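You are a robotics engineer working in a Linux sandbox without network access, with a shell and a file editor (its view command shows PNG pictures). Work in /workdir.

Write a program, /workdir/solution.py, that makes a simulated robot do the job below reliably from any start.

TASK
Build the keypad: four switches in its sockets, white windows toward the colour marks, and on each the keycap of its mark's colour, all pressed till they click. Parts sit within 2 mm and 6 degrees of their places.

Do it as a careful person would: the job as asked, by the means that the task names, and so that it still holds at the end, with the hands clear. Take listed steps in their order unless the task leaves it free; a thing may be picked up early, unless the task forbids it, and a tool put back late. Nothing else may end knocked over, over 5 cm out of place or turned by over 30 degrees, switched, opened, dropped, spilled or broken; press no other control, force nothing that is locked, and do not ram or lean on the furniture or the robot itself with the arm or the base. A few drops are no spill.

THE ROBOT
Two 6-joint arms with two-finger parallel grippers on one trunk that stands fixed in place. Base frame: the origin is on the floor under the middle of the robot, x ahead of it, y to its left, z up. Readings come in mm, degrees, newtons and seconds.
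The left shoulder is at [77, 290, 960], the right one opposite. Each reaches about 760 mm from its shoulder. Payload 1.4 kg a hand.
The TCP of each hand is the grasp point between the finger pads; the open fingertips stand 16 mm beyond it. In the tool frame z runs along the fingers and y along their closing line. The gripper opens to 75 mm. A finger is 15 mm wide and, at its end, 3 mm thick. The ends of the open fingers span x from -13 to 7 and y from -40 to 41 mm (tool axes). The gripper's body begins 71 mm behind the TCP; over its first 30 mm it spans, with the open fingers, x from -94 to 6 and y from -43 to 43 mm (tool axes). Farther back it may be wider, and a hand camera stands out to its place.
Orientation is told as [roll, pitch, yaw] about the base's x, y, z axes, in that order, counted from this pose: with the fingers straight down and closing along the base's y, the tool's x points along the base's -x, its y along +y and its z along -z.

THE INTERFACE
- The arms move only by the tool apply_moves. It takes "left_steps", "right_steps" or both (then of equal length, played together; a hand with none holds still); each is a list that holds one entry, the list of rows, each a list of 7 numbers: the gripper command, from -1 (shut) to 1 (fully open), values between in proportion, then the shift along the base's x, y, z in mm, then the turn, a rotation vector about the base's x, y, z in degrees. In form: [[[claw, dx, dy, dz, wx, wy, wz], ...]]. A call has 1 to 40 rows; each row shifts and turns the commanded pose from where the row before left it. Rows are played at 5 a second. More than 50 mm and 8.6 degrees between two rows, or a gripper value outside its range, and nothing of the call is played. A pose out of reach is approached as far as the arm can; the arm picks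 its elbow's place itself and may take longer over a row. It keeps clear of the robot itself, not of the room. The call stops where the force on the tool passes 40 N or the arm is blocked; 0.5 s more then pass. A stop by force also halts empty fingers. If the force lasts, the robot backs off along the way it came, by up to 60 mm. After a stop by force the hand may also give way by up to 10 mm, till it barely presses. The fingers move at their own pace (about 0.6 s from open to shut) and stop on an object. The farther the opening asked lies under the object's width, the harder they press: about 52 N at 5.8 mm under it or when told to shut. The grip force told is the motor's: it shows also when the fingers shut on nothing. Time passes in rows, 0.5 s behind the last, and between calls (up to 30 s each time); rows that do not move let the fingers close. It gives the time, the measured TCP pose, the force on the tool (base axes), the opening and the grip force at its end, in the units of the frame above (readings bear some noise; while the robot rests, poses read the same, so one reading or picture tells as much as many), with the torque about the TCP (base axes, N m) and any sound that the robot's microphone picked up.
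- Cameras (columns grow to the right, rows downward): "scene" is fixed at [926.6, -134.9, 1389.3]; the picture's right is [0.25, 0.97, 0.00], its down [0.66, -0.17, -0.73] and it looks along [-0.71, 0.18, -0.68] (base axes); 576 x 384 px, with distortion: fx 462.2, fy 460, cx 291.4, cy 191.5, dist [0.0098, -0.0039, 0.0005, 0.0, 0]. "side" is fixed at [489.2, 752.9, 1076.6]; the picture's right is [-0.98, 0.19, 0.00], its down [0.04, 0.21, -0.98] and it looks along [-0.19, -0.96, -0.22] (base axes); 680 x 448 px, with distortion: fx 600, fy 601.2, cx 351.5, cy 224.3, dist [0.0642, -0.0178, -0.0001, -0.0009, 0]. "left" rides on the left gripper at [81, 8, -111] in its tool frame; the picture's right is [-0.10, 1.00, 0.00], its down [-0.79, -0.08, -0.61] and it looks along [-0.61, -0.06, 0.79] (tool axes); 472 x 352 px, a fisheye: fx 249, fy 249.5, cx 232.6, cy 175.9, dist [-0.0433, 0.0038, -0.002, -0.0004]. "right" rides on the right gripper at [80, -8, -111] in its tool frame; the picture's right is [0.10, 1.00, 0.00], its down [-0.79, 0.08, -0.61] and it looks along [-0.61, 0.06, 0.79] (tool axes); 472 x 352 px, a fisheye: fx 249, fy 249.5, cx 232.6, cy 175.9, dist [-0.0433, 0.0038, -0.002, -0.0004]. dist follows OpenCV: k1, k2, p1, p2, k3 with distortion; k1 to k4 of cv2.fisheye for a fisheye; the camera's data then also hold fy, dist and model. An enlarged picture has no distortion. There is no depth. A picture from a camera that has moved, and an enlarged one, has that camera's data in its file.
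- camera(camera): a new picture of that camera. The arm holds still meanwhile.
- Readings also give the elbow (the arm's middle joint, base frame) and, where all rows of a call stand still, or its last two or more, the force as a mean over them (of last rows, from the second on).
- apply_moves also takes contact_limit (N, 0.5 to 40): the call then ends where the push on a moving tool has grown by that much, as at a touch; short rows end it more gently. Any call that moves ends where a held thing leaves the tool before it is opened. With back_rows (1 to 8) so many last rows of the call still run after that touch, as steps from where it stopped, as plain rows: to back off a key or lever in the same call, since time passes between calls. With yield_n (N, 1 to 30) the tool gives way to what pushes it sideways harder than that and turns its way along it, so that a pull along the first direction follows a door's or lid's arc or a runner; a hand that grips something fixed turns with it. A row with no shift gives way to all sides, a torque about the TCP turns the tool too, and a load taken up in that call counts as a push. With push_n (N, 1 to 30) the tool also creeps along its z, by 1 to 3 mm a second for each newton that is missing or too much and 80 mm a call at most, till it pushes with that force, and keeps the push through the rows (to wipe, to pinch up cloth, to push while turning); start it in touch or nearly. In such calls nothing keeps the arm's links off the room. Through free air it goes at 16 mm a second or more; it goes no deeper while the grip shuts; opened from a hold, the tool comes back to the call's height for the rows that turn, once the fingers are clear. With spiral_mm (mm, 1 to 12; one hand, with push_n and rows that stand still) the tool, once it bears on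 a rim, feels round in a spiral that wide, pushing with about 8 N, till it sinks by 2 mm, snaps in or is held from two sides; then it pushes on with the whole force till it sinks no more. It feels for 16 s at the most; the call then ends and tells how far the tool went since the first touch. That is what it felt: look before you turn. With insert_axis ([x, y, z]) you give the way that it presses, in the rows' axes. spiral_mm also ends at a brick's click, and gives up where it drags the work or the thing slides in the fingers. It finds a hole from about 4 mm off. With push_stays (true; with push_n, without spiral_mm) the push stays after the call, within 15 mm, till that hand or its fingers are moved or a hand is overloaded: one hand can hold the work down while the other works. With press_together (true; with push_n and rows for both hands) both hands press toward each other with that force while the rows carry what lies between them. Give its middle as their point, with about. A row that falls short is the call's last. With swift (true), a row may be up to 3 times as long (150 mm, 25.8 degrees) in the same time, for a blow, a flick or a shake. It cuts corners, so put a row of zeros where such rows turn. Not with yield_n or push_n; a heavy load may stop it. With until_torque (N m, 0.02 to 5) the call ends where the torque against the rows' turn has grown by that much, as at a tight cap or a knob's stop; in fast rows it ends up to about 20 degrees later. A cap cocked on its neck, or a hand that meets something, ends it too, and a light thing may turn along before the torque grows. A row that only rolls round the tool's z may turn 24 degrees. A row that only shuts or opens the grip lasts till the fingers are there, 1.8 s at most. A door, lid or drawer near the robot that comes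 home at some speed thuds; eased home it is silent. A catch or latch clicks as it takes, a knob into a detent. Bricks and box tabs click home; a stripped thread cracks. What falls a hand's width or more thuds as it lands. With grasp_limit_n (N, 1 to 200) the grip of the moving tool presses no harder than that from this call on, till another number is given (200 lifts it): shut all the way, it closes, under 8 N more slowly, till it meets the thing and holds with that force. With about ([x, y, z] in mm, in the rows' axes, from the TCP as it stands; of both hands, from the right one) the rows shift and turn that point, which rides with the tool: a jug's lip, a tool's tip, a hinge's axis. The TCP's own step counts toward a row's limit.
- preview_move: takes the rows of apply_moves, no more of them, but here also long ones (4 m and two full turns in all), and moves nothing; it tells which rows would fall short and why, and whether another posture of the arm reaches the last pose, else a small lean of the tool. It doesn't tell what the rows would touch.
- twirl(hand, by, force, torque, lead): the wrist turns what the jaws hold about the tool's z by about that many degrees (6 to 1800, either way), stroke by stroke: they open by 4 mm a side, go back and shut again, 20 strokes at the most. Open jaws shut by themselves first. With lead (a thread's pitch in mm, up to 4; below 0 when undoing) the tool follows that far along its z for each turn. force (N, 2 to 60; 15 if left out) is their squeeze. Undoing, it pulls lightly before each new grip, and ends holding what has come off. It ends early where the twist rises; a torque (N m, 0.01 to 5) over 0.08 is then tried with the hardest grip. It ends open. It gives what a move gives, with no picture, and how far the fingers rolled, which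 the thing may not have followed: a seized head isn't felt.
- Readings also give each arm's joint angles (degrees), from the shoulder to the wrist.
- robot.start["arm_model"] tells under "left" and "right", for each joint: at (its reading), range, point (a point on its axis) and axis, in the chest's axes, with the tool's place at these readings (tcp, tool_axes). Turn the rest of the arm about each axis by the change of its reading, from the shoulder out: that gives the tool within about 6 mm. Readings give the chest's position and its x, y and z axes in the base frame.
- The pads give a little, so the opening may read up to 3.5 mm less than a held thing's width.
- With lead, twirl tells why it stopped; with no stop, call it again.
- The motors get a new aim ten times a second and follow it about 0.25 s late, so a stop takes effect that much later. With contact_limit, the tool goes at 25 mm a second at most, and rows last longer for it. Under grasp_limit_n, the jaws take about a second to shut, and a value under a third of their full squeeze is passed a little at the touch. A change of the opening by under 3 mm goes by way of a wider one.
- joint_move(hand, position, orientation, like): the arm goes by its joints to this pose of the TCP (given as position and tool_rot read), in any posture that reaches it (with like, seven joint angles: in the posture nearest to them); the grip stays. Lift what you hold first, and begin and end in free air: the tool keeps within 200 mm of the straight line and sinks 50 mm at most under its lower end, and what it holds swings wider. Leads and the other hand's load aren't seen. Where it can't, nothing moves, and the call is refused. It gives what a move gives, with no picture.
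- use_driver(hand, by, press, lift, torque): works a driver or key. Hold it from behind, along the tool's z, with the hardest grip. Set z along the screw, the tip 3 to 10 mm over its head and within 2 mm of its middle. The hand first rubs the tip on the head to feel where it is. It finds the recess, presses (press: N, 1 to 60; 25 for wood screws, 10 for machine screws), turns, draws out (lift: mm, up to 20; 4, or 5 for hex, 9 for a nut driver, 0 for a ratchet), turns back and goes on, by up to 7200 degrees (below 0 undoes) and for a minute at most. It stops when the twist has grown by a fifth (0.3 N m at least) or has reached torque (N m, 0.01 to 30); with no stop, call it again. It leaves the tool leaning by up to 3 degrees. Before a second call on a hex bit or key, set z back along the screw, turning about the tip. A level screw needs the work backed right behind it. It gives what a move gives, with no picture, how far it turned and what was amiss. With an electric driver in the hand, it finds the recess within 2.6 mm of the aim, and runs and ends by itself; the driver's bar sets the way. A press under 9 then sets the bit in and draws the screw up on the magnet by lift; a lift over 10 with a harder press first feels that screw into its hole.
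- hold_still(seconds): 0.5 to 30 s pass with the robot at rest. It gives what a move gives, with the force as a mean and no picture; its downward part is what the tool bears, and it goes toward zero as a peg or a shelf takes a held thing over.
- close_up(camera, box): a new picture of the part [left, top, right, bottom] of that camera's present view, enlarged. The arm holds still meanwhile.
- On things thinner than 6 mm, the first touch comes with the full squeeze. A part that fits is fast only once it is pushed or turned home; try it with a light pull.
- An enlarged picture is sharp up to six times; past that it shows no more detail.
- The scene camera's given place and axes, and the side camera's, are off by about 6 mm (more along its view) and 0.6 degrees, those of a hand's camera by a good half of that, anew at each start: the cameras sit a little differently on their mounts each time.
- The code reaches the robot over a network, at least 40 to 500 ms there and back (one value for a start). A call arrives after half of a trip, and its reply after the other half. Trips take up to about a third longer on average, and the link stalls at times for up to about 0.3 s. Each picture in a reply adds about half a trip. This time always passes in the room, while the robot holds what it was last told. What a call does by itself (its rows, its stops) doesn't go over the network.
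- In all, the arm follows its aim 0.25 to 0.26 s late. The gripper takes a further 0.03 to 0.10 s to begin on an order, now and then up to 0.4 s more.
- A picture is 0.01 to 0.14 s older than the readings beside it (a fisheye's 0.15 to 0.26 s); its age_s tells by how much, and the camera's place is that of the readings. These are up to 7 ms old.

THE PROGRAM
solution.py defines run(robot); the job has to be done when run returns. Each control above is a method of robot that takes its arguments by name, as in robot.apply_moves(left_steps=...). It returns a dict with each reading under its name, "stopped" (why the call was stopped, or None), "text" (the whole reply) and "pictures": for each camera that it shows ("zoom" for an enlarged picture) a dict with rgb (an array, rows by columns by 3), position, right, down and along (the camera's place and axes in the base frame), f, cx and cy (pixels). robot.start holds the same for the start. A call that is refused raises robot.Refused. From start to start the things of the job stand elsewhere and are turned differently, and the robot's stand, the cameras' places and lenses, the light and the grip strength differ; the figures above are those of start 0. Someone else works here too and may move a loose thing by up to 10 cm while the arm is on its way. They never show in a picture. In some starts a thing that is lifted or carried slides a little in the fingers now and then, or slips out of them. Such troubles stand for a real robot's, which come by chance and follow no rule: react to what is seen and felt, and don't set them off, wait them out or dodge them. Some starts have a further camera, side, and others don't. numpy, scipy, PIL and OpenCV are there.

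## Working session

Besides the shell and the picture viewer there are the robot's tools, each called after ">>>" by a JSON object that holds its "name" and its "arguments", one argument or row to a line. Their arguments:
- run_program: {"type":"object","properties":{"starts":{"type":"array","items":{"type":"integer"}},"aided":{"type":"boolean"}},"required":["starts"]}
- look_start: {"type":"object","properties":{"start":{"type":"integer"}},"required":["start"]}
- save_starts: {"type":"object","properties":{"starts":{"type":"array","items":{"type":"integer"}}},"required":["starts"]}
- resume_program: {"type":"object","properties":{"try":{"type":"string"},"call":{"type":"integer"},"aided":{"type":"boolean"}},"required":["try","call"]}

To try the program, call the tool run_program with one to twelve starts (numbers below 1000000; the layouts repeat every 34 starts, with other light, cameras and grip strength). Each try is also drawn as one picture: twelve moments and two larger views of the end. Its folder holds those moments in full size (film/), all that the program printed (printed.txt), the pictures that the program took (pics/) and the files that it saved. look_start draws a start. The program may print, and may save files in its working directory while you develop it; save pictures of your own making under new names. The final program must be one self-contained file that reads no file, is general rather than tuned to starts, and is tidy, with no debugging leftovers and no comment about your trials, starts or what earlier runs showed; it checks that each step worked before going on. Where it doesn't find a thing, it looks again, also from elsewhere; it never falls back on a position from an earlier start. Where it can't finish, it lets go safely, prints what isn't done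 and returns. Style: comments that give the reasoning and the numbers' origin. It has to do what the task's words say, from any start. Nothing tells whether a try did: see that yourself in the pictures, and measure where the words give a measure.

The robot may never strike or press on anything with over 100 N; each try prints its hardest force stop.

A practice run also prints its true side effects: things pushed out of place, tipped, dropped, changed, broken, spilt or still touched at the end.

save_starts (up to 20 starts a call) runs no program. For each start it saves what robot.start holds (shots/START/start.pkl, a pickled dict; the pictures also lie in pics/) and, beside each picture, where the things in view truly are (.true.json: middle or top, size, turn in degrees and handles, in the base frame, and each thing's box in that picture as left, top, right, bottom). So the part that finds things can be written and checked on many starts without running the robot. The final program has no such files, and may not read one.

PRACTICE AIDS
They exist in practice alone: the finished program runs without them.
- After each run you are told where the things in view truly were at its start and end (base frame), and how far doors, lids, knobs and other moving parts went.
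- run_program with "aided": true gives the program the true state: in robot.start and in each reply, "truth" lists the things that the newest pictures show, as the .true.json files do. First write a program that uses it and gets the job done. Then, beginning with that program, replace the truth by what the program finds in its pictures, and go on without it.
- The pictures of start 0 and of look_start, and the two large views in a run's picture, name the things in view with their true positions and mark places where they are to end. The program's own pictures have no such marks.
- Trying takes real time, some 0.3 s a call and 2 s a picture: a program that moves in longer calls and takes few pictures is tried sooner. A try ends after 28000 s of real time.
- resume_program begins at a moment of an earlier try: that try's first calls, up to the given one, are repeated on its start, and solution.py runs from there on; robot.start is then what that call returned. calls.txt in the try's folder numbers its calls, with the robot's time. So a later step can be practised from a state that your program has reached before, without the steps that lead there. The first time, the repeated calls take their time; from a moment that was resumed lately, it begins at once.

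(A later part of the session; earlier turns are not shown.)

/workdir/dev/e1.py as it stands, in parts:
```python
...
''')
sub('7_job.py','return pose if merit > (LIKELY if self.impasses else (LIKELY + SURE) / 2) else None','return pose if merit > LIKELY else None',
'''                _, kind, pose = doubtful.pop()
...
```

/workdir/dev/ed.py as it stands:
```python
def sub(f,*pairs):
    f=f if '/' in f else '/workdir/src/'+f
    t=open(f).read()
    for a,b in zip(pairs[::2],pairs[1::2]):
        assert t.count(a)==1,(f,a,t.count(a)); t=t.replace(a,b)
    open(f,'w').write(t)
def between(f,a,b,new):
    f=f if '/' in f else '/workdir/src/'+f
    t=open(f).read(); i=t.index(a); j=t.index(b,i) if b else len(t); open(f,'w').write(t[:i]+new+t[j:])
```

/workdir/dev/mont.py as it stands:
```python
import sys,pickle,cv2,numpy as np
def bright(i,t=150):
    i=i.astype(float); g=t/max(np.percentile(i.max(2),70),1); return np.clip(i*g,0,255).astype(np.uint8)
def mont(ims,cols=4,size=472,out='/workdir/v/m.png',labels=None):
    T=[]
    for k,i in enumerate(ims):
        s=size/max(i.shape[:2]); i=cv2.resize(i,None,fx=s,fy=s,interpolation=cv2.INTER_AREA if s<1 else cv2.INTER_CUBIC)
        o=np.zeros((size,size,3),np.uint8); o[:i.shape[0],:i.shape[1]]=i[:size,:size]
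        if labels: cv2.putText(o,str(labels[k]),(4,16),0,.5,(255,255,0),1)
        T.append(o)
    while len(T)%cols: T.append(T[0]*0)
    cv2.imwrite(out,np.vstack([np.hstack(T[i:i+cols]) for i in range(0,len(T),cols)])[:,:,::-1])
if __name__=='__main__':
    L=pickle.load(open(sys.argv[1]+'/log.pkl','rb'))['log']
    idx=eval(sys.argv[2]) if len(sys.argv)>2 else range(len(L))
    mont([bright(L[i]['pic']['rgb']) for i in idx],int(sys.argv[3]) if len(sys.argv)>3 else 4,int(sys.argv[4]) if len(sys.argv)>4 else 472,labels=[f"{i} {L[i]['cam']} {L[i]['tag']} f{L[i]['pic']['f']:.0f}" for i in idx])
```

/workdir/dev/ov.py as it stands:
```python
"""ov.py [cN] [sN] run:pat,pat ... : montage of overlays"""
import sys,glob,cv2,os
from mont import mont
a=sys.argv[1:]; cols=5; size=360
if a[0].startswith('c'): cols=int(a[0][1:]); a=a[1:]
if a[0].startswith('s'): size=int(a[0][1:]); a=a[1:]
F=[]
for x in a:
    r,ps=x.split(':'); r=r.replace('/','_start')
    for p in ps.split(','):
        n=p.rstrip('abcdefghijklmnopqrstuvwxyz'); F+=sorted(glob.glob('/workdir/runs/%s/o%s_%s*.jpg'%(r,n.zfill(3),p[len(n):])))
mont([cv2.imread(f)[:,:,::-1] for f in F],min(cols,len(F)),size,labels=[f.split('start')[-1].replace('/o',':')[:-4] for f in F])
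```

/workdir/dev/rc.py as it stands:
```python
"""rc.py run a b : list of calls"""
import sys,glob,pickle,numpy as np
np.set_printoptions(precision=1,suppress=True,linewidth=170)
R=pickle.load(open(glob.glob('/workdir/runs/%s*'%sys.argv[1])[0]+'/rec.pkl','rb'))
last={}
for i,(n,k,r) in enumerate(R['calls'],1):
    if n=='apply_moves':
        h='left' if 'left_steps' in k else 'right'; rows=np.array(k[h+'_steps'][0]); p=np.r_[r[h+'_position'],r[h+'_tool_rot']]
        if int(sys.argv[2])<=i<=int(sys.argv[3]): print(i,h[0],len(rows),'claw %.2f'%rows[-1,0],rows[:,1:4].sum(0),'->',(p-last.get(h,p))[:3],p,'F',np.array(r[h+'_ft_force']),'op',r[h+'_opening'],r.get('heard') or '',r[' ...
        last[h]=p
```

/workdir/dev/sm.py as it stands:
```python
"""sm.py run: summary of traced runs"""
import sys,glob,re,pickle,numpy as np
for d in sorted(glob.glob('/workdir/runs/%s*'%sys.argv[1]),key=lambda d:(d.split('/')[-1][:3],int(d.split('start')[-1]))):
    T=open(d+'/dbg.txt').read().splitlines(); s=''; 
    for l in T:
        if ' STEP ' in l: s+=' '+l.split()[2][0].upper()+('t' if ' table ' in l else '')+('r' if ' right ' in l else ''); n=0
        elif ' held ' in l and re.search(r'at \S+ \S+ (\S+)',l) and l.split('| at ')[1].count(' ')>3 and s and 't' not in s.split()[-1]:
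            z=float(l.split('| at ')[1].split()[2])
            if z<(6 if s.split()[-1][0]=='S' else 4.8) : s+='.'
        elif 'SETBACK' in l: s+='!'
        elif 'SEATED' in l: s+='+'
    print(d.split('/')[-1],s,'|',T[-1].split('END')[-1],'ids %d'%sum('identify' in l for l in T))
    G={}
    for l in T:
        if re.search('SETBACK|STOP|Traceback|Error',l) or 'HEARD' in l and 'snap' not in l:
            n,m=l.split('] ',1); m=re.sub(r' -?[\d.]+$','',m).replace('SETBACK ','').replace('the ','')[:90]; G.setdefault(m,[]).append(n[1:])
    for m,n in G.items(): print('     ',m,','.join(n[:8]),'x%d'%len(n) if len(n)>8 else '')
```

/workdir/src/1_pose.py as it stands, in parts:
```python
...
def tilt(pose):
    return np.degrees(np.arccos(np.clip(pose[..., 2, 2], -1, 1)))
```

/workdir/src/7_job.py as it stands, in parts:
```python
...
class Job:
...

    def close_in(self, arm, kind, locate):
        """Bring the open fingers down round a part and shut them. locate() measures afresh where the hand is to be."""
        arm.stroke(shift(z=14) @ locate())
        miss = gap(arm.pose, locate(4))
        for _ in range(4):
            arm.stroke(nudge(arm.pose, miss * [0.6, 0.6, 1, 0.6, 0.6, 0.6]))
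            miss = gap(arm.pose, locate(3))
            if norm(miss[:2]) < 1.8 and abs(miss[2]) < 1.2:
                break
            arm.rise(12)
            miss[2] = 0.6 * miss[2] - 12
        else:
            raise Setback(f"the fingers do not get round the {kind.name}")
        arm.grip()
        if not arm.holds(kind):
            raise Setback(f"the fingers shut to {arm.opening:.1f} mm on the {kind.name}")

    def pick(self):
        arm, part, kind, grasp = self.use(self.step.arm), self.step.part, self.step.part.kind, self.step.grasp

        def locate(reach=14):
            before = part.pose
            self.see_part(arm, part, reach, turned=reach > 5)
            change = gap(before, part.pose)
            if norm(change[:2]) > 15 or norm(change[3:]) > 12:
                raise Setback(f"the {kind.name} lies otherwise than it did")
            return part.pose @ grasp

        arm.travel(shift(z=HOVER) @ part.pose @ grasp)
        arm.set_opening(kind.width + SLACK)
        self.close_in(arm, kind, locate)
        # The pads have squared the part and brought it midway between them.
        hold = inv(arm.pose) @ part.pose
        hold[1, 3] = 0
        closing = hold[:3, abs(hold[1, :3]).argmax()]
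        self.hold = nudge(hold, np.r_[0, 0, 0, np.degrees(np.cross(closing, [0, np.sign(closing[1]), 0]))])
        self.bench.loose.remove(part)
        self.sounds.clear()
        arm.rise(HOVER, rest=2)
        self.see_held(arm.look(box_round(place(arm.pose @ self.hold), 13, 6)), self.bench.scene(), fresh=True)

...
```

```bash
cd /workdir/dev; grep -v "identify\|fingertips\| case " ../runs/033_start5/dbg.txt | cut -c1-170 | sed -n '22,70p'; echo; grep -v "identify\|fingertips\| case " ../runs/033_start73/dbg.txt | cut -c1-170 | sed -n '23,34p'
```

```text
[135] STEP switch (443 99 760.4 h150 t76) left pitch -26>50 table (440 100 759.3 h-0 t0) cost 11.9 t237
[141]  part 0.85 -0.5 0.4 -1.3 1.2 0.4 0.4 | miss -1.3 1.4 -31.4
[143]  part 0.82 -0.2 -0.5 -0.4 0.1 -0.1 -0.1 | miss 1.1 0.1 -14.6
[145]  part 0.75 0.5 0.2 -1.6 -1.1 1.8 0.3 | miss 0.6 0.0 -1.4
[148]  part 0.79 0.2 0.8 -0.6 -1.8 2.5 0.1 | miss 0.8 0.5 -1.6
[151]  part 0.74 0.1 0.5 -1.6 -0.7 2.8 0.1 | miss -0.2 0.6 -1.8
[154]  part 0.71 -0.3 -0.5 3.8 2.3 -5.5 -0.6 | miss -0.6 0.5 1.4
[155] SETBACK the fingers do not get round the switch 0.71
[155] STEP switch (443 100 758.7 h150 t77) left pitch -27>50 table (440 100 759.3 h-0 t0) cost 13.1 t328
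[159]  part 0.85 -0.6 -0.9 0.3 1.2 -1.2 -0.0 | miss -0.2 -0.7 -31.9
[161]  part 0.83 -0.0 0.1 0.4 0.2 -0.1 0.1 | miss -0.1 0.8 -12.9
[163]  part 0.75 1.0 1.0 -1.8 -1.0 1.8 0.2 | miss 1.0 0.4 -1.7
[166]  part 0.78 0.4 0.8 -1.1 -2.0 2.2 0.3 | miss 1.0 0.2 -1.8
[169]  part 0.72 -0.6 -0.2 -1.6 -0.7 3.2 0.0 | miss -0.9 -0.3 -2.2
[172]  part 0.66 -0.2 -0.4 -2.1 0.4 1.9 -0.4 | miss 0.3 -0.5 -4.7
[173] SETBACK the fingers do not get round the switch 0.66
[173] STEP switch (443 100 752.9 h150 t82) left pitch -12>35 table (440 100 758.6 h90 t35) cost 18.0 t353
[177]  part 0.92 -0.2 0.1 6.2 3.2 -8.3 -0.0 | miss -0.5 0.2 -25.6
[179]  part 0.75 0.3 -1.8 0.5 1.8 -1.8 -0.1 | miss 1.3 -2.0 -11.4
[181]  part 0.71 -0.0 -0.1 0.0 -1.8 0.7 -0.1 | miss 0.0 -0.8 -1.5
[184]  part 0.75 0.1 0.3 0.2 -1.3 0.9 0.3 | miss 0.6 -0.5 -0.1
[186]  grip 14.6
[188]  held 0.81 0.3 0.1 0.2 -0.1 0.0 1.2 | at -0.4 -2.2 28.9 30.7 30.6 59.2 F-2
[191]  held 0.80 -0.1 -0.1 -0.0 0.1 -0.3 0.1 | at 0.6 -1.0 31.1 -0.5 -0.1 -0.5 F2
[201]  part 0.83 -1.2 -0.3 0.6 0.1 -2.6 -0.3 | miss 0.2 0.2 -25.0
[201] STEP switch (439 100 759.2 h90 t32) left pitch -2>30 table (440 100 759.3 h-30 t0) cost 7.2 t396
[205]  part 0.90 0.6 0.3 0.7 -0.3 -1.1 0.1 | miss 1.7 -0.1 -27.8
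[207]  part 0.88 0.0 -0.7 -0.0 -0.1 -0.2 -0.2 | miss 0.4 0.1 -14.2
[209]  part 0.79 -0.1 -0.7 -0.9 0.2 -0.1 0.1 | miss -0.2 -0.7 -2.3
[212]  part 0.77 0.1 -0.0 0.4 -0.0 0.1 -0.1 | miss -0.3 -0.2 -0.2
[214]  grip 14.6
[216]  held 0.88 -0.0 0.1 0.3 0.1 -0.2 -0.1 | at -0.3 1.5 29.3 25.1 -27.4 115.9 F-2
[219]  held 0.95 0.0 0.0 -0.0 0.2 -0.1 0.1 | at -0.4 -0.5 30.4 -0.1 0.1 0.4 F0
[230]  part 1.00 -0.2 0.1 0.8 -0.0 -0.6 -0.2 | miss 1.5 0.5 -23.9
[230] STEP switch (439 99 760.1 h-30 t1) left pitch 1>-0 key3 (466 33 769.2 h77 t0) cost 0.2 t443
[234]  part 0.84 -0.4 -0.7 -0.1 0.3 0.4 -0.2 | miss -0.8 -0.5 -30.2
[236]  part 0.83 0.4 -0.2 -0.5 0.0 -0.0 0.2 | miss 0.2 -0.1 -15.0
[238]  part 0.82 0.2 0.4 -0.0 0.0 -0.1 -0.0 | miss 0.2 0.2 -0.4
[240]  grip 14.6
[242]  held 0.83 0.7 0.0 -0.5 1.0 -1.6 -0.1 | at  F-1
[245]  held 0.87 0.0 0.0 -0.0 0.1 1.0 0.2 | at -1.1 -0.3 27.5 -0.9 1.5 0.3 F1
[247]  held 0.87 0.0 0.0 0.1 -0.0 0.1 -0.1 | at -1.4 0.8 17.3 -0.3 1.0 0.1 F0
[249]  held 0.77 -0.0 -0.0 0.0 -0.0 0.2 -0.1 | at -1.1 0.1 9.7 -0.2 0.4 -0.1 F2
[251]  held 0.77 -0.1 -0.0 0.2 -0.3 -1.2 -0.2 | at -0.5 0.0 1.5 -0.6 -1.3 -0.3 F3
[258]  seat switch open 0.99 -0.0 -0.2 1.5 -1.6 -0.1 0.2 left p10
[263] HEARD snap
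[264]  push F7 drift 1.0 steps 3
[264] SEATED switch Fmax 11
[264] END ['switch', 'switch', 'switch', 'yellow keycap', 'blue keycap', 'red keycap', 'green keycap'] cpu 70 real 456

[137] STEP switch (440 101 762.1 h150 t76) left pitch -26>50 table (440 100 761.3 h-0 t0) cost 12.1 t222
[143]  part 0.75 -0.5 -2.9 -2.4 2.3 0.3 0.3 | miss 1.0 -2.6 -31.6
[145]  part 0.78 0.2 -0.1 -0.2 0.4 -0.0 -0.1 | miss -0.3 1.2 -15.4
[147]  part 0.74 0.9 0.4 -1.5 -2.2 1.0 0.0 | miss 0.8 0.8 -2.0
[150]  part 0.73 0.4 1.4 0.4 0.3 0.6 0.3 | miss 1.4 1.0 1.0
[152]  grip 14.5
[154]  held 0.79 -0.7 -0.1 -0.5 -0.0 -0.3 1.0 | at -0.6 -1.4 25.5 98.9 -2.7 122.9 F-0
[157]  held 0.87 -0.1 -0.1 -0.1 -0.3 0.4 0.0 | at -0.4 -1.7 30.0 0.1 -0.2 -0.4 F2
[169]  part 0.89 0.4 1.2 -2.0 -0.2 -0.3 -0.3 | miss 1.2 0.7 -24.4
[169] STEP switch (440 100 759.2 h-0 t0) left pitch 0>0 key3 (466 33 771.3 h77 t0) cost 0.3 t323
[173]  part 0.84 -0.1 0.4 1.5 0.4 0.1 -0.1 | miss 1.1 0.3 -28.3
[175]  part 0.84 0.2 0.4 -0.0 0.1 -0.2 0.1 | miss -0.4 1.1 -15.1
```

```bash
cd /workdir/dev; python3 rc.py 033_start5 159 176 | cut -c1-200; python3 ov.py c4 s330 033/5:161part 033/5:163part 033/5:169part 033/5:172part
```

```text
160 l 9 claw -0.32 [ -0.9  -1.  -17.9] -> [ -0.8  -1.7 -18.6] [439.  103.5 786.3   3.3  26.9  63.5] F [-2.3  0.6  0. ] op 25.2  
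162 l 8 claw -0.32 [ -0.3   0.4 -12.9] -> [ -0.4   1.2 -13. ] [438.6 104.7 773.3   3.4  26.9  63.7] F [-3.1 -0.7  0.6] op 25.2  
164 l 3 claw -0.32 [ 0.  0. 12.] -> [-0.3  0.3 11.4] [438.3 105.  784.7   3.5  26.9  63.7] F [ 2.1 -1.  -1.4] op 25.2  
165 l 8 claw -0.32 [  0.7   0.3 -13. ] -> [  0.8   0.7 -12.3] [439.1 105.7 772.4   4.   27.4  64.1] F [-2.4  0.3  1.7] op 25.2  
167 l 3 claw -0.32 [ 0.  0. 12.] -> [0.  0.8 9.2] [439.1 106.5 781.6   4.1  27.4  64.1] F [ 0.3 -0.5 -1.4] op 25.2  
168 l 8 claw -0.32 [  1.    0.4 -13.1] -> [  1.8  -0.2 -10.3] [440.9 106.3 771.3   5.2  29.6  64.9] F [-4.6  1.   1.5] op 25.2  
170 l 3 claw -0.32 [ 0.  0. 12.] -> [-0.7  0.3 10.5] [440.2 106.6 781.8   5.3  29.6  64.9] F [ 2.2 -0.3 -0.9] op 25.2  
171 l 8 claw -0.32 [  0.1  -0.  -13.2] -> [  0.2  -0.2 -10. ] [440.4 106.4 771.8   7.2  32.1  66.2] F [-3.6  0.6  2.9] op 25.2  
173 l 3 claw -0.32 [ 0.  0. 12.] -> [-0.3 -0.2  9.1] [440.1 106.2 780.9   7.4  32.2  66.3] F [ 0.1  0.3 -0.9] op 25.2  
174 l 7 claw -0.32 [-1.2 -3.1 38.8] -> [-1.1 -3.8 39.1] [439.  102.4 820.    9.3  13.9  63.8] F [-4.   1.3  0.6] op 25.2  
175 l 7 claw -0.32 [ -0.5   0.6 -22.6] -> [  0.2   0.7 -20.8] [439.2 103.1 799.2   9.3  13.9  63.9] F [ 0.1 -1.   1.4] op 25.2  
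176 l 3 claw -0.32 [0. 0. 0.] -> [0. 0. 0.] [439.2 103.1 799.2   9.3  13.9  63.9] F [-0.7  0.4  0.6] op 25.2  
```

View /workdir/v/m.png

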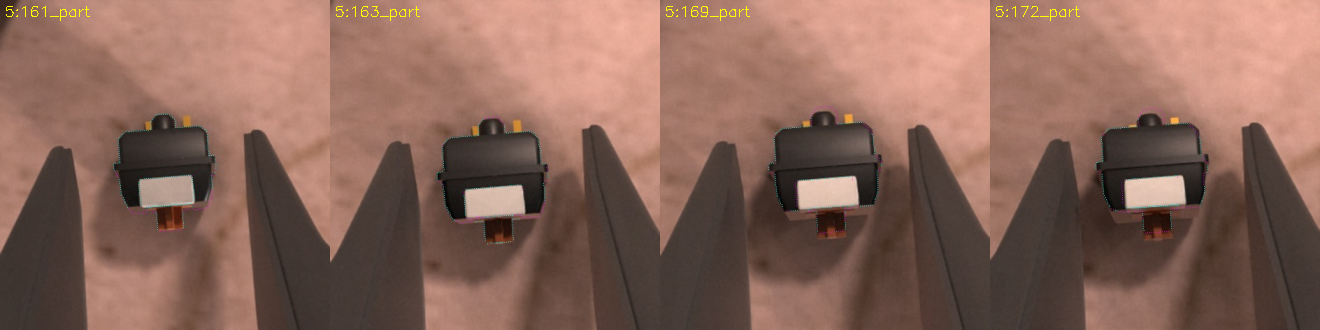

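```bash
cd /workdir/dev; python3 - <<'EOF'
from ed import *
sub('7_job.py','''    def close_in(self, arm, kind, locate):
''','''    def close_in(self, arm, kind, locate, tolerance=1.2):
''','''abs(miss[2]) < 1.2:''','''abs(miss[2]) < tolerance:''',
'''        self.close_in(arm, kind, locate)
        # The pads''','''        self.close_in(arm, kind, locate, 1.2 if tilt(part.pose) < 15 else 2)  # a lying part offers more height to hold
        # The pads''')
EOF
python3 ps.py | grep -c FAIL; python3 build.py rec.py trace.py
```

```text
0
1686 lines
```

>>> {"name": "run_program", "arguments": {
  "starts": [215,222,223,224,225,226,227,228]
}}

```text
start 215: the program ran to its end; ended at 863 s after 541 calls; force stops 0; side effects: none; picture: runs/034_start215/film.png
truly, at the start (base frame, mm): keypad case middle [489.0, -81.0, 759.0], turned -92.0 degrees; key switch middle [639.0, -30.0, 759.0], turned -22.0 degrees; key switch middle [603.0, -126.0, 759.0], turned -67.0 degrees; key switch middle [415.0, -24.0, 759.0], turned -21.0 degrees; key switch middle [521.0, 96.0, 759.0], turned -122.0 degrees; green keycap middle [600.0, -29.0, 755.0], turned 19.0 degrees; red keycap middle [483.0, 114.0, 755.0], turned 170.0 degrees; blue keycap middle [566.0, 115.0, 755.0], turned -70.0 degrees; yellow keycap middle [500.0, 37.0, 755.0], turned -98.0 degrees; switch holder middle [553.0, -55.0, 754.0], turned -90.0 degrees
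truly, at the end (base frame, mm): keypad case middle [488.0, -81.0, 759.0], turned -93.0 degrees; key switch middle [497.0, -53.0, 769.0], turned -93.0 degrees; key switch middle [496.0, -72.0, 769.0], turned -93.0 degrees; key switch middle [494.0, -110.0, 769.0], turned -93.0 degrees; key switch middle [495.0, -91.0, 769.0], turned -93.0 degrees; green keycap middle [497.0, -53.0, 779.0], turned 87.0 degrees; red keycap middle [496.0, -72.0, 779.0], turned 178.0 degrees; blue keycap middle [495.0, -91.0, 779.0], turned 179.0 degrees; yellow keycap middle [494.0, -110.0, 779.0], turned -3.0 degrees; switch holder middle [553.0, -55.0, 754.0], turned -90.0 degrees
truly, parts that move: test key slides from 0 (shut) to 2 (open) mm: -0 at the start, -0 to -0 on the way, -0 at the end; heat key slides from 0 (shut) to 2 (open) mm: -0 at the start, -0 to -0 on the way, -0 at the end; top pedestal drawer slides from 0 (shut) to 455 (open) mm: 0 at the start, 0 to 0 on the way, 0 at the end
Setback: the switch has shifted in the fingers too far to be seated
Setback: the blue keycap is not where it was
All four switches and keycaps are home.

start 222: the program ran to its end; ended at 957 s after 581 calls; force stops 0; side effects: none; picture: runs/034_start222/film.png
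truly, at the start (base frame, mm): keypad case middle [370.0, 79.0, 759.0], turned -158.0 degrees; key switch middle [569.0, 62.0, 759.0], turned 65.0 degrees; key switch middle [381.0, -58.0, 759.0], turned 39.0 degrees; key switch middle [438.0, -94.0, 759.0], turned 9.0 degrees; key switch middle [473.0, 61.0, 759.0], turned -62.0 degrees; green keycap middle [581.0, -24.0, 755.0], turned -10.0 degrees; red keycap middle [520.0, 13.0, 755.0], turned 72.0 degrees; blue keycap middle [624.0, -16.0, 755.0], turned 50.0 degrees; yellow keycap middle [342.0, -50.0, 755.0], turned 164.0 degrees; parts tray middle [345.0, -162.0, 758.0], turned 180.0 degrees; switch holder middle [395.0, -3.0, 754.0], turned 180.0 degrees; heat key middle [366.0, -237.0, 770.0], slid to -0.0 (shut 0.0, open 2.0); antistatic brush middle [476.0, -148.0, 758.0], turned -172.0 degrees; screen warmer middle [450.0, -313.0, 761.0], turned 180.0 degrees; red circuit board middle [580.0, -165.0, 753.0], turned 180.0 degrees
truly, at the end (base frame, mm): keypad case middle [370.0, 78.0, 759.0], turned -160.0 degrees; key switch middle [381.0, 75.0, 769.0], turned -159.0 degrees; key switch middle [345.0, 62.0, 769.0], turned -160.0 degrees; key switch middle [363.0, 69.0, 769.0], turned -160.0 degrees; key switch middle [399.0, 82.0, 769.0], turned -161.0 degrees; green keycap middle [399.0, 82.0, 779.0], turned 20.0 degrees; red keycap middle [381.0, 75.0, 779.0], turned 111.0 degrees; blue keycap middle [363.0, 69.0, 779.0], turned 110.0 degrees; yellow keycap middle [345.0, 62.0, 779.0], turned 112.0 degrees; heat key middle [366.0, -237.0, 770.0], slid to -0.0 (shut 0.0, open 2.0); screen warmer middle [450.0, -313.0, 761.0], turned 180.0 degrees; parts tray middle [345.0, -162.0, 758.0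], turned 180.0 degrees; screen cloth middle [368.0, -498.0, 753.0], its own corners [[446.0, -425.0, 752.0], [300.0, -421.0, 754.0], [291.0, -567.0, 753.0], [438.0, -571.0, 753.0]], 100% lying open; antistatic brush middle [476.0, -148.0, 758.0], turned -172.0 degrees; red circuit board middle [580.0, -165.0, 753.0], turned 180.0 degrees; switch holder middle [395.0, -3.0, 754.0], turned 180.0 degrees
truly, parts that move: heat key slides from 0 (shut) to 2 (open) mm: -0 at the start, -0 to -0 on the way, -0 at the end; top pedestal drawer slides from 0 (shut) to 455 (open) mm: 0 at the start, 0 to 0 on the way, 0 at the end; test key slides from 0 (shut) to 2 (open) mm: -0 at the start, -0 to -0 on the way, -0 at the end
Setback: the switch is not in its place
Setback: the blue keycap does not go in
All four switches and keycaps are home.

start 223: the program ran to its end; ended at 1042 s after 517 calls; force stops 0; side effects: none; picture: runs/034_start223/film.png
truly, at the start (base frame, mm): keypad case middle [463.0, 46.0, 759.0], turned -164.0 degrees; key switch middle [557.0, -10.0, 759.0], turned -70.0 degrees; key switch middle [380.0, 102.0, 759.0], turned 21.0 degrees; key switch middle [537.0, -42.0, 759.0], turned 1.0 degrees; key switch middle [552.0, 161.0, 759.0], turned -113.0 degrees; green keycap middle [415.0, 145.0, 755.0], turned 90.0 degrees; red keycap middle [530.0, 220.0, 755.0], turned -139.0 degrees; blue keycap middle [611.0, 148.0, 755.0], turned 43.0 degrees; yellow keycap middle [467.0, 260.0, 755.0], turned 66.0 degrees; red circuit board middle [520.0, 350.0, 753.0], turned -45.0 degrees; switch holder middle [536.0, 105.0, 754.0], turned -45.0 degrees; antistatic brush middle [581.0, 264.0, 758.0], turned -37.0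 degrees
truly, at the end (base frame, mm): keypad case middle [463.0, 45.0, 759.0], turned -165.0 degrees; key switch middle [493.0, 46.0, 769.0], turned -165.0 degrees; key switch middle [456.0, 36.0, 769.0], turned -165.0 degrees; key switch middle [474.0, 41.0, 769.0], turned -165.0 degrees; key switch middle [438.0, 31.0, 769.0], turned -164.0 degrees; green keycap middle [493.0, 46.0, 779.0], turned -166.0 degrees; red keycap middle [474.0, 41.0, 779.0], turned -165.0 degrees; blue keycap middle [456.0, 36.0, 779.0], turned 104.0 degrees; yellow keycap middle [438.0, 31.0, 779.0], turned 15.0 degrees; red circuit board middle [520.0, 350.0, 753.0], turned -45.0 degrees; pair of tweezers middle [269.0, 625.0, 755.0], turned -89.0 degrees; tweezer leg middle [275.0, 613.0, 755.0], turned to -0.0 degrees (shut 0.0, open 4.0); antistatic brush middle [581.0, 264.0, 758.0], turned -37.0 degrees; switch holder middle [536.0, 105.0, 754.0], turned -45.0 degrees; inner frame middle [308.0, 672.0, 757.0], turned -78.0 degrees; test key middle [573.0, 540.0, 768.0], slid to -0.0 (shut 0.0, open 2.0)
truly, parts that move: heat key slides from 0 (shut) to 2 (open) mm: -0 at the start, -0 to -0 on the way, -0 at the end; test key slides from 0 (shut) to 2 (open) mm: -0 at the start, -0 to -0 on the way, -0 at the end; top pedestal drawer slides from 0 (shut) to 455 (open) mm: 0 at the start, 0 to 0 on the way, 0 at the end; tweezer leg turns from 0 (shut) to 4 (open) degrees: -0 at the start, -0 to -0 on the way, -0 at the end
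Setback: the yellow keycap is not where it was
All four switches and keycaps are home.

start 224: the program ran to its end; ended at 1004 s after 556 calls; force stops 0; side effects: none; picture: runs/034_start224/film.png
truly, at the start (base frame, mm): keypad case middle [472.0, 130.0, 759.0], turned 60.0 degrees; key switch middle [384.0, 36.0, 759.0], turned 85.0 degrees; key switch middle [411.0, -41.0, 759.0], turned -152.0 degrees; key switch middle [338.0, 31.0, 759.0], turned 129.0 degrees; key switch middle [534.0, -43.0, 759.0], turned 160.0 degrees; green keycap middle [453.0, -151.0, 755.0], turned 3.0 degrees; red keycap middle [341.0, -31.0, 755.0], turned 24.0 degrees; blue keycap middle [341.0, -118.0, 755.0], turned 157.0 degrees; yellow keycap middle [384.0, -144.0, 755.0], turned -7.0 degrees; switch holder middle [453.0, -55.0, 754.0], turned -90.0 degrees; parts tray middle [612.0, -105.0, 758.0], turned -90.0 degrees; antistatic brush middle [598.0, 26.0, 758.0], turned -82.0 degrees
truly, at the end (base frame, mm): keypad case middle [472.0, 129.0, 759.0], turned 58.0 degrees; key switch middle [481.0, 157.0, 769.0], turned 59.0 degrees; key switch middle [471.0, 141.0, 769.0], turned 58.0 degrees; key switch middle [461.0, 124.0, 769.0], turned 58.0 degrees; key switch middle [451.0, 108.0, 769.0], turned 58.0 degrees; green keycap middle [451.0, 108.0, 779.0], turned -31.0 degrees; red keycap middle [461.0, 124.0, 779.0], turned 148.0 degrees; blue keycap middle [471.0, 141.0, 779.0], turned -122.0 degrees; yellow keycap middle [481.0, 157.0, 779.0], turned 148.0 degrees; switch holder middle [453.0, -55.0, 754.0], turned -90.0 degrees; pair of tweezers middle [632.0, 501.0, 755.0], turned -134.0 degrees; tweezer leg middle [628.0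, 488.0, 755.0], turned to -0.0 degrees (shut 0.0, open 4.0); red circuit board middle [615.0, 130.0, 753.0], turned -90.0 degrees; parts tray middle [612.0, -105.0, 758.0], turned -90.0 degrees
truly, parts that move: heat key slides from 0 (shut) to 2 (open) mm: -0 at the start, -0 to -0 on the way, -0 at the end; tweezer leg turns from 0 (shut) to 4 (open) degrees: -0 at the start, -0 to -0 on the way, -0 at the end; top pedestal drawer slides from 0 (shut) to 455 (open) mm: 0 at the start, 0 to 0 on the way, 0 at the end
Setback: the switch has shifted in the fingers too far to be seated
Setback: the switch is not where it was
All four switches and keycaps are home.

start 225: the program ran to its end; ended at 684 s after 429 calls; force stops 0; side effects: none; picture: runs/034_start225/film.png
truly, at the start (base frame, mm): keypad case middle [434.0, 121.0, 759.0], turned -49.0 degrees; key switch middle [381.0, 312.0, 759.0], turned -9.0 degrees; key switch middle [540.0, 195.0, 759.0], turned 180.0 degrees; key switch middle [348.0, 122.0, 759.0], turned -130.0 degrees; key switch middle [346.0, 255.0, 759.0], turned 107.0 degrees; green keycap middle [472.0, 27.0, 755.0], turned -23.0 degrees; red keycap middle [341.0, 189.0, 755.0], turned 99.0 degrees; blue keycap middle [560.0, 139.0, 755.0], turned -125.0 degrees; yellow keycap middle [420.0, 55.0, 755.0], turned -13.0 degrees; switch holder middle [501.0, 140.0, 754.0], turned -45.0 degrees; red circuit board middle [484.0, 385.0, 753.0], turned -45.0 degrees; antistatic brush middle [546.0, 300.0, 758.0], turned -37.0 degrees; parts tray middle [648.0, 217.0, 758.0], turned -45.0 degrees; heat key middle [687.0, 285.0, 770.0], slid to -0.0 (shut 0.0, open 2.0); test key middle [538.0, 575.0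, 768.0], slid to -0.0 (shut 0.0, open 2.0)
truly, at the end (base frame, mm): keypad case middle [434.0, 124.0, 759.0], turned -49.0 degrees; key switch middle [446.0, 121.0, 769.0], turned -49.0 degrees; key switch middle [421.0, 150.0, 769.0], turned -49.0 degrees; key switch middle [458.0, 107.0, 769.0], turned -49.0 degrees; key switch middle [433.0, 136.0, 769.0], turned -49.0 degrees; green keycap middle [421.0, 150.0, 779.0], turned -48.0 degrees; red keycap middle [433.0, 136.0, 779.0], turned 134.0 degrees; blue keycap middle [446.0, 121.0, 779.0], turned -141.0 degrees; yellow keycap middle [458.0, 107.0, 779.0], turned 41.0 degrees; red circuit board middle [484.0, 385.0, 753.0], turned -45.0 degrees; antistatic brush middle [546.0, 300.0, 758.0], turned -37.0 degrees; switch holder middle [501.0, 140.0, 754.0], turned -45.0 degrees; tweezer leg middle [240.0, 648.0, 755.0], turned to -0.0 degrees (shut 0.0, open 4.0); pair of tweezers middle [234.0, 660.0, 755.0], turned -89.0 degrees; test key middle [538.0, 575.0, 768.0], slid to -0.0 (shut 0.0, open 2.0); parts tray middle [648.0, 217.0, 758.0], turned -45.0 degrees
truly, parts that move: heat key slides from 0 (shut) to 2 (open) mm: -0 at the start, -0 to -0 on the way, -0 at the end; test key slides from 0 (shut) to 2 (open) mm: -0 at the start, -0 to -0 on the way, -0 at the end; top pedestal drawer slides from 0 (shut) to 455 (open) mm: 0 at the start, 0 to 0 on the way, 0 at the end; tweezer leg turns from 0 (shut) to 4 (open) degrees: -0 at the start, -0 to -0 on the way, -0 at the end
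All four switches and keycaps are home.

start 226: the program ran to its end; ended at 1042 s after 508 calls; force stops 0; side effects: none; picture: runs/034_start226/film.png
truly, at the start (base frame, mm): keypad case middle [532.0, 7.0, 759.0], turned 124.0 degrees; key switch middle [405.0, 165.0, 759.0], turned -82.0 degrees; key switch middle [597.0, 106.0, 759.0], turned -136.0 degrees; key switch middle [626.0, 134.0, 759.0], turned 42.0 degrees; key switch middle [564.0, 163.0, 759.0], turned 32.0 degrees; green keycap middle [414.0, 253.0, 755.0], turned 14.0 degrees; red keycap middle [337.0, 197.0, 755.0], turned -136.0 degrees; blue keycap middle [355.0, 241.0, 755.0], turned 176.0 degrees; yellow keycap middle [385.0, 205.0, 755.0], turned 11.0 degrees; red circuit board middle [520.0, 350.0, 753.0], turned -45.0 degrees; switch holder middle [536.0, 105.0, 754.0], turned -45.0 degrees; antistatic brush middle [581.0, 264.0, 758.0], turned -37.0 degrees; pair of tweezers middle [269.0, 625.0, 755.0], turned -89.0 degrees; tweezer leg middle [275.0, 613.0, 755.0], turned to -0.0 degrees (shut 0.0, open 4.0)
truly, at the end (base frame, mm): keypad case middle [534.0, 6.0, 759.0], turned 125.0 degrees; key switch middle [512.0, 25.0, 769.0], turned 124.0 degrees; key switch middle [523.0, 10.0, 769.0], turned 124.0 degrees; key switch middle [544.0, -22.0, 769.0], turned 124.0 degrees; key switch middle [534.0, -6.0, 769.0], turned 125.0 degrees; green keycap middle [544.0, -22.0, 779.0], turned 35.0 degrees; red keycap middle [534.0, -6.0, 779.0], turned 125.0 degrees; blue keycap middle [523.0, 10.0, 779.0], turned 34.0 degrees; yellow keycap middle [512.0, 25.0, 779.0], turned -56.0 degrees; red circuit board middle [520.0, 350.0, 753.0], turned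 -45.0 degrees; pair of tweezers middle [269.0, 625.0, 755.0], turned -89.0 degrees; tweezer leg middle [275.0, 613.0, 755.0], turned to -0.0 degrees (shut 0.0, open 4.0); antistatic brush middle [581.0, 264.0, 758.0], turned -37.0 degrees; switch holder middle [536.0, 105.0, 754.0], turned -45.0 degrees; test key middle [573.0, 540.0, 768.0], slid to -0.0 (shut 0.0, open 2.0); inner frame middle [308.0, 672.0, 757.0], turned -78.0 degrees
truly, parts that move: tweezer leg turns from 0 (shut) to 4 (open) degrees: -0 at the start, -0 to -0 on the way, -0 at the end; heat key slides from 0 (shut) to 2 (open) mm: -0 at the start, -0 to -0 on the way, -0 at the end; test key slides from 0 (shut) to 2 (open) mm: -0 at the start, -0 to -0 on the way, -0 at the end; top pedestal drawer slides from 0 (shut) to 455 (open) mm: 0 at the start, 0 to 0 on the way, 0 at the end
Setback: the fingers do not get round the switch
All four switches and keycaps are home.

start 227: the program ran to its end; ended at 796 s after 461 calls; force stops 0; side effects: none; picture: runs/034_start227/film.png
truly, at the start (base frame, mm): keypad case middle [392.0, -57.0, 759.0], turned -88.0 degrees; key switch middle [511.0, -23.0, 759.0], turned 23.0 degrees; key switch middle [423.0, 154.0, 759.0], turned 173.0 degrees; key switch middle [393.0, 108.0, 759.0], turned 161.0 degrees; key switch middle [477.0, -154.0, 759.0], turned 117.0 degrees; green keycap middle [347.0, 103.0, 755.0], turned 106.0 degrees; red keycap middle [539.0, -160.0, 755.0], turned 43.0 degrees; blue keycap middle [324.0, 26.0, 755.0], turned 153.0 degrees; yellow keycap middle [502.0, -89.0, 755.0], turned 5.0 degrees; switch holder middle [453.0, -55.0, 754.0], turned -90.0 degrees; parts tray middle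 [612.0, -105.0, 758.0], turned -90.0 degrees; antistatic brush middle [598.0, 26.0, 758.0], turned -82.0 degrees; pair of tweezers middle [632.0, 501.0, 755.0], turned -134.0 degrees; tweezer leg middle [628.0, 488.0, 755.0], turned to -0.0 degrees (shut 0.0, open 4.0); heat key middle [687.0, -84.0, 770.0], slid to -0.0 (shut 0.0, open 2.0)
truly, at the end (base frame, mm): keypad case middle [393.0, -58.0, 759.0], turned -88.0 degrees; key switch middle [399.0, -48.0, 769.0], turned -88.0 degrees; key switch middle [398.0, -29.0, 769.0], turned -87.0 degrees; key switch middle [400.0, -67.0, 769.0], turned -88.0 degrees; key switch middle [401.0, -86.0, 769.0], turned -88.0 degrees; green keycap middle [398.0, -29.0, 779.0], turned 91.0 degrees; red keycap middle [399.0, -48.0, 779.0], turned 92.0 degrees; blue keycap middle [400.0, -67.0, 779.0], turned -87.0 degrees; yellow keycap middle [401.0, -86.0, 779.0], turned -177.0 degrees; switch holder middle [453.0, -55.0, 754.0], turned -90.0 degrees; pair of tweezers middle [632.0, 501.0, 755.0], turned -134.0 degrees; red circuit board middle [615.0, 130.0, 753.0], turned -90.0 degrees; tweezer leg middle [628.0, 488.0, 755.0], turned to -0.0 degrees (shut 0.0, open 4.0); parts tray middle [612.0, -105.0, 758.0], turned -90.0 degrees
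truly, parts that move: tweezer leg turns from 0 (shut) to 4 (open) degrees: -0 at the start, -0 to -0 on the way, -0 at the end; heat key slides from 0 (shut) to 2 (open) mm: -0 at the start, -0 to -0 on the way, -0 at the end; test key slides from 0 (shut) to 2 (open) mm: -0 at the start, -0 to -0 on the way, -0 at the end; top pedestal drawer slides from 0 (shut) to 455 (open) mm: 0 at the start, 0 to 0 on the way, 0 at the end
All four switches and keycaps are home.

start 228: the program ran to its end; ended at 680 s after 419 calls; force stops 0; side effects: none; picture: runs/034_start228/film.png
truly, at the start (base frame, mm): keypad case middle [449.0, 18.0, 759.0], turned -45.0 degrees; key switch middle [340.0, 191.0, 759.0], turned 5.0 degrees; key switch middle [362.0, 222.0, 759.0], turned -87.0 degrees; key switch middle [358.0, 99.0, 759.0], turned 49.0 degrees; key switch middle [318.0, 108.0, 759.0], turned -25.0 degrees; green keycap middle [512.0, -63.0, 755.0], turned -89.0 degrees; red keycap middle [501.0, 179.0, 755.0], turned -43.0 degrees; blue keycap middle [452.0, -66.0, 755.0], turned -19.0 degrees; yellow keycap middle [379.0, 8.0, 755.0], turned 124.0 degrees; red circuit board middle [484.0, 315.0, 753.0], turned -45.0 degrees; antistatic brush middle [546.0, 229.0, 758.0], turned -37.0 degrees; switch holder middle [501.0, 69.0, 754.0], turned -45.0 degrees; parts tray middle [648.0, 147.0, 758.0], turned -45.0 degrees; test key middle [538.0, 504.0, 768.0], slid to -0.0 (shut 0.0, open 2.0); heat key middle [687.0, 215.0, 770.0], slid to -0.0 (shut 0.0, open 2.0); screen warmer middle [680.0, 327.0, 761.0], turned -45.0 degrees
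truly, at the end (base frame, mm): keypad case middle [449.0, 18.0, 759.0], turned -45.0 degrees; key switch middle [461.0, 16.0, 769.0], turned -45.0 degrees; key switch middle [448.0, 29.0, 769.0], turned -45.0 degrees; key switch middle [475.0, 3.0, 769.0], turned -45.0 degrees; key switch middle [434.0, 43.0, 769.0], turned -45.0 degrees; green keycap middle [434.0, 43.0, 779.0], turned -134.0 degrees; red keycap middle [448.0, 29.0, 779.0], turned -45.0 degrees; blue keycap middle [461.0, 16.0, 779.0], turned -44.0 degrees; yellow keycap middle [475.0, 3.0, 779.0], turned -134.0 degrees; red circuit board middle [484.0, 315.0, 753.0], turned -45.0 degrees; tweezer leg middle [240.0, 578.0, 755.0], turned to -0.0 degrees (shut 0.0, open 4.0); pair of tweezers middle [234.0, 589.0, 755.0], turned -89.0 degrees; antistatic brush middle [546.0, 229.0, 758.0], turned -37.0 degrees; test key middle [538.0, 504.0, 768.0], slid to -0.0 (shut 0.0, open 2.0); switch holder middle [501.0, 69.0, 754.0], turned -45.0 degrees; inner frame middle [273.0, 636.0, 757.0], turned -78.0 degrees
truly, parts that move: test key slides from 0 (shut) to 2 (open) mm: -0 at the start, -0 to -0 on the way, -0 at the end; heat key slides from 0 (shut) to 2 (open) mm: -0 at the start, -0 to -0 on the way, -0 at the end; tweezer leg turns from 0 (shut) to 4 (open) degrees: -0 at the start, -0 to -0 on the way, -0 at the end; top pedestal drawer slides from 0 (shut) to 455 (open) mm: 0 at the start, 0 to 0 on the way, 0 at the end
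All four switches and keycaps are home.
```

```bash
cd /workdir/dev; python3 sm.py 034
```

```text
034_start215  Sr.+ Sr..+ Str Sr.+ S! S.+ Yr.+ Rr.+ Gr.+ Bt! B.+ |  [] cpu 81 real 759 ids 18
      switch has shifted in fingers too far to be seated 244 
      blue keycap is not where it was 416 
034_start222  S.+ Str S.+ St S.! S.+ St S.+ Yr.+ R.+ Gr.+ B......! B.+ |  [] cpu 69 real 873 ids 10
      switch is not in its place 209 
      blue keycap does not go in 467 
034_start223  S..+ St S..+ Str S.+ Str S.+ Y! R.+ Y.+ G.+ B.+ |  [] cpu 79 real 881 ids 19
      yellow keycap is not where it was 294 
034_start224  S! S.+ S.+ S! S...+ Str S...+ B..+ R.+ Y..+ Gr.+ |  [] cpu 145 real 955 ids 40
      switch has shifted in fingers too far to be seated 87 
      switch is not where it was 177 
034_start225  S.+ S.+ S.+ St S.+ Y.+ B.+ G.+ R.+ |  [] cpu 50 real 635 ids 9
034_start226  S! St S...+ S.+ St S.+ St S.+ Y.+ B.+ R.+ G.+ |  [] cpu 66 real 837 ids 12
      fingers do not get round switch 81 
034_start227  Sr.+ Sr.+ S.+ St Sr.+ Yr.+ Rr.+ Br.+ G.+ |  [] cpu 88 real 704 ids 27
034_start228  S..+ S.+ S.+ S.+ R.+ Y...+ B.+ G.+ |  [] cpu 49 real 619 ids 8
```

```bash
cd /workdir/dev; p(){ awk -v a=$2 -v b=$3 '{n=substr($1,2)+0} n>=a&&n<=b' ../runs/034_start$1/dbg.txt | cut -c1-165; echo; }; p 222 180 240; p 222 425 500; p 226 60 90
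```

```text
[180]  part 0.94 -0.4 0.5 2.2 -0.4 -0.0 -0.1 | miss 1.4 -0.9 -25.2
[180] STEP switch (460 59 761.3 h30 t0) left pitch -0>-0 key2 (374 73 768.6 h21 t0) cost 0.0 t311
[184]  part 0.87 0.5 1.8 -0.2 0.1 -0.1 0.5 | miss -1.1 1.5 -32.6
[186]  part 0.89 -0.4 -0.5 -0.3 -0.2 -0.2 -0.2 | miss 0.2 0.0 -14.1
[188]  part 0.81 0.3 0.5 -0.0 -0.2 0.1 0.1 | miss 0.5 -0.1 0.8
[190]  grip 14.3
[192]  held 0.85 0.1 -0.1 -0.5 -0.7 -0.6 -0.1 | at  F-2
[195] case left 0.89 -0.5 -0.4 0.7 -0.2 0.1 0.1
[195]  held 0.88 0.0 0.1 0.1 0.3 0.0 0.0 | at 0.2 -1.6 27.1 0.3 -0.5 -0.3 F1
[197]  held 0.84 -0.0 -0.0 0.0 -0.2 0.1 -0.0 | at -0.2 -1.2 17.7 0.2 -0.4 -0.3 F1
[199]  held 0.85 -0.0 0.1 0.0 0.6 -0.3 0.1 | at -1.2 -0.8 8.2 0.7 -0.4 -0.2 F0
[201]  held 0.80 -0.0 0.0 0.1 0.2 -0.0 0.2 | at -1.6 -0.5 3.6 0.4 0.7 0.4 F8
[208] case left 0.88 0.3 0.0 0.2 0.3 -0.1 0.1
[209] identify switch 374.8 73.4 (373 73 771.8 h22 t22) 0.88 merit 1.26
[209]  part 0.88 -1.5 -0.6 4.1 -9.4 19.3 -0.4 | miss -4.7 -1.7 -30.3
[209] SETBACK the switch is not in its place 0.88
[209] STEP switch (373 73 771.8 h22 t22) left pitch -7>15 key3 (392 80 768.4 h21 t0) cost 0.9 t352
[213]  part 0.98 -0.0 1.3 0.1 0.1 -0.1 0.4 | miss 0.6 1.8 -30.0
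[215]  part 0.94 0.4 -0.0 0.0 -0.3 -0.1 -0.1 | miss 0.6 0.1 -14.3
[217]  part 0.88 -0.3 -0.2 0.0 0.1 -0.1 0.1 | miss -0.4 -0.3 -0.1
[219]  grip 14.3
[221]  held 0.75 -0.2 -0.0 -0.1 0.3 -0.4 -0.5 | at  F-2
[224] case left 0.90 -0.2 0.3 -0.4 0.5 0.5 -0.1
[224]  held 0.83 -0.1 -0.0 -0.1 -0.0 0.3 -0.1 | at -0.2 -0.4 28.5 -0.9 -0.1 -0.2 F0
[226]  held 0.79 0.1 0.0 0.1 -0.0 0.0 -0.0 | at -0.5 -0.5 15.9 -0.2 -0.0 0.1 F2
[228]  held 0.81 0.0 0.0 -0.0 0.1 -0.1 0.0 | at -0.9 -0.0 9.2 0.5 0.2 0.2 F1
[230]  held 0.80 -0.0 -0.0 0.0 -0.2 -0.0 -0.1 | at -0.5 -0.1 1.3 0.4 0.1 -0.4 F6
[237] case left 0.81 0.4 -0.2 -0.2 -0.1 -0.3 0.0
[237]  seat switch open 1.00 -0.9 -0.2 2.2 -0.1 0.5 -0.8 left p10

[426]  part 0.85 0.5 -0.3 -0.2 0.1 -0.4 1.0 | miss 1.4 -1.1 -0.6
[429]  part 0.88 -0.1 0.1 -0.9 0.2 0.0 0.3 | miss 0.0 0.6 -4.5
[432]  part 0.84 -0.0 -0.2 0.1 -0.0 -0.1 -0.2 | miss -0.5 0.7 -2.6
[435]  part 0.81 0.5 0.3 0.1 -0.0 -0.1 0.4 | miss -0.0 0.5 -0.7
[437]  grip 16.7
[439]  held 0.80 0.1 -0.0 0.4 0.9 -0.2 0.4 | at  F-0
[442] case left 0.74 -0.1 0.2 0.2 0.1 -0.1 -0.2
[442]  held 0.72 -0.3 -0.2 -0.2 0.4 -0.9 0.7 | at 0.4 1.2 25.0 -0.0 -0.6 1.1 F-1
[444]  held 0.85 0.1 0.1 0.1 0.4 1.1 0.3 | at -0.1 -0.8 18.9 -0.0 0.4 1.2 F1
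[446] case left 0.70 0.2 0.4 0.3 -0.0 -0.0 -0.0
[446]  held 0.85 0.1 0.1 0.1 0.6 -0.9 0.1 | at 0.4 -0.6 10.1 0.3 -0.7 0.8 F1
[448] case left 0.70 -0.3 0.7 -0.6 -0.3 0.1 0.3
[448]  held 0.63 0.1 -0.4 0.1 1.1 0.4 -0.1 | at 1.9 -1.7 3.6 1.3 -1.0 0.3 F8
[451] case left 0.71 0.1 -0.1 -0.2 -0.1 -0.1 -0.1
[451]  held 0.68 0.2 0.0 0.2 0.3 0.1 0.4 | at 1.3 -0.5 3.8 0.2 -0.4 0.8 F10
[454] case left 0.72 -0.6 -0.6 -0.3 -0.1 0.0 -0.1
[454]  held 0.71 0.0 -0.1 0.0 -0.5 0.1 0.3 | at 0.9 0.1 3.9 -0.3 -0.0 0.2 F10
[457] case left 0.72 0.4 0.5 0.3 0.1 0.0 0.0
[457]  held 0.73 0.0 0.0 0.0 0.2 0.1 0.2 | at 0.4 0.4 4.1 -0.6 0.4 0.4 F9
[460] case left 0.74 -1.6 -1.4 0.4 0.1 0.2 -0.2
[460]  held 0.61 -0.0 0.1 0.0 0.8 0.2 0.5 | at 1.2 2.1 3.9 0.4 0.2 1.3 F10
[463] case left 0.74 0.3 0.3 0.1 -0.0 -0.0 0.1
[463]  held 0.67 0.0 0.1 0.0 0.5 0.2 0.4 | at 1.0 -0.0 4.0 0.1 0.2 0.9 F10
[466]  held 0.65 -0.0 0.1 -0.0 0.8 0.1 -1.2 | at -2.7 1.0 5.5 2.1 -0.4 -0.4 F13
[467] SETBACK the blue keycap does not go in 0.65
[468]  grip 16.7
[471]  held 0.48 0.0 0.0 0.0 0.0 0.0 0.0 | at  F0
[479]  part 0.92 1.9 2.0 1.8 -0.9 -0.1 -6.7 | miss 2.6 3.9 -27.3
[479] STEP blue keycap (461 42 754.3 h-22 t1) left pitch 1>-0 key1 (356 68 776.2 h109 t1) cost 0.0 t802
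[483]  part 0.95 -1.1 -0.3 -1.4 1.0 0.1 0.1 | miss -0.7 -0.3 -30.8
[485]  part 0.95 -0.3 -0.5 0.3 -0.0 0.1 -0.1 | miss -0.3 -0.9 -14.1
[487]  part 0.79 0.1 -0.2 0.1 -0.4 0.1 0.1 | miss -0.9 -1.3 0.3
[489]  grip 17.0
[491]  held 0.95 -0.2 0.2 0.0 0.6 -0.9 -0.1 | at  F-1
[494] case left 0.81 1.1 -0.4 0.6 0.4 -0.1 0.0
[494]  held 0.82 -0.0 0.3 -0.0 -0.1 0.0 0.2 | at -0.7 0.1 26.0 -0.4 0.2 0.2 F0
[496]  held 0.81 0.0 -0.0 0.0 0.4 0.1 -0.1 | at 1.2 -0.2 19.1 0.1 0.2 0.2 F2
[498]  held 0.79 0.2 0.1 0.2 0.2 -1.0 -0.2 | at 0.9 0.6 8.9 0.0 -0.7 0.0 F2
[500]  held 0.74 -0.0 -0.0 -0.0 -0.4 -0.0 0.6 | at 0.9 0.4 0.9 -0.4 -0.7 0.4 F4

[60] identify yellow keycap 374.0 200.0 (376 200 742.5 h10 t1) 1.00 merit 1.80
[61] identify blue keycap 346.0 234.0 (346 236 742.8 h86 t2) 1.00 merit 1.73
[62] identify red keycap 328.0 190.0 (328 192 743.2 h44 t0) 1.00 merit 1.72
[63] identify green keycap 402.0 246.0 (406 249 741.8 h103 t0) 0.99 merit 1.80
[63] STEP switch (586 100 750.0 h43 t0) left pitch 35>35 key0 (501 21 761.9 h-57 t0) cost 7.0 t113
[67]  part 0.98 2.8 0.5 2.8 0.0 0.0 0.6 | miss 3.6 -0.2 -24.4
[69]  part 0.83 0.1 0.3 0.7 -0.3 0.2 -0.2 | miss -0.5 1.3 -13.9
[71]  part 0.75 0.3 1.1 -1.2 0.2 -0.0 0.2 | miss -0.4 1.4 -2.7
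[74]  part 0.75 0.1 0.2 -0.1 0.1 0.0 -0.0 | miss -1.5 1.9 -1.8
[77]  part 0.81 0.1 -0.0 0.3 -0.2 -0.1 -0.1 | miss 1.2 0.3 1.4
[80]  part 0.75 -0.5 -0.3 -0.1 0.1 0.1 0.2 | miss -1.4 1.1 -1.9
[81] SETBACK the fingers do not get round the switch 0.75
[81] STEP switch (396 159 749.5 h98 t0) left pitch 0>0 table (460 80 752.5 h-45 t0) cost 7.6 t176
[85]  part 0.90 1.0 1.8 4.4 -0.2 0.7 -0.1 | miss -0.3 1.3 -25.6
[87]  part 0.93 0.1 0.1 -0.2 -0.1 -0.1 -0.0 | miss 0.2 -0.4 -14.1
[89]  part 0.88 -0.0 -1.0 0.1 -0.0 0.0 -0.1 | miss -0.1 -0.0 -0.4
```

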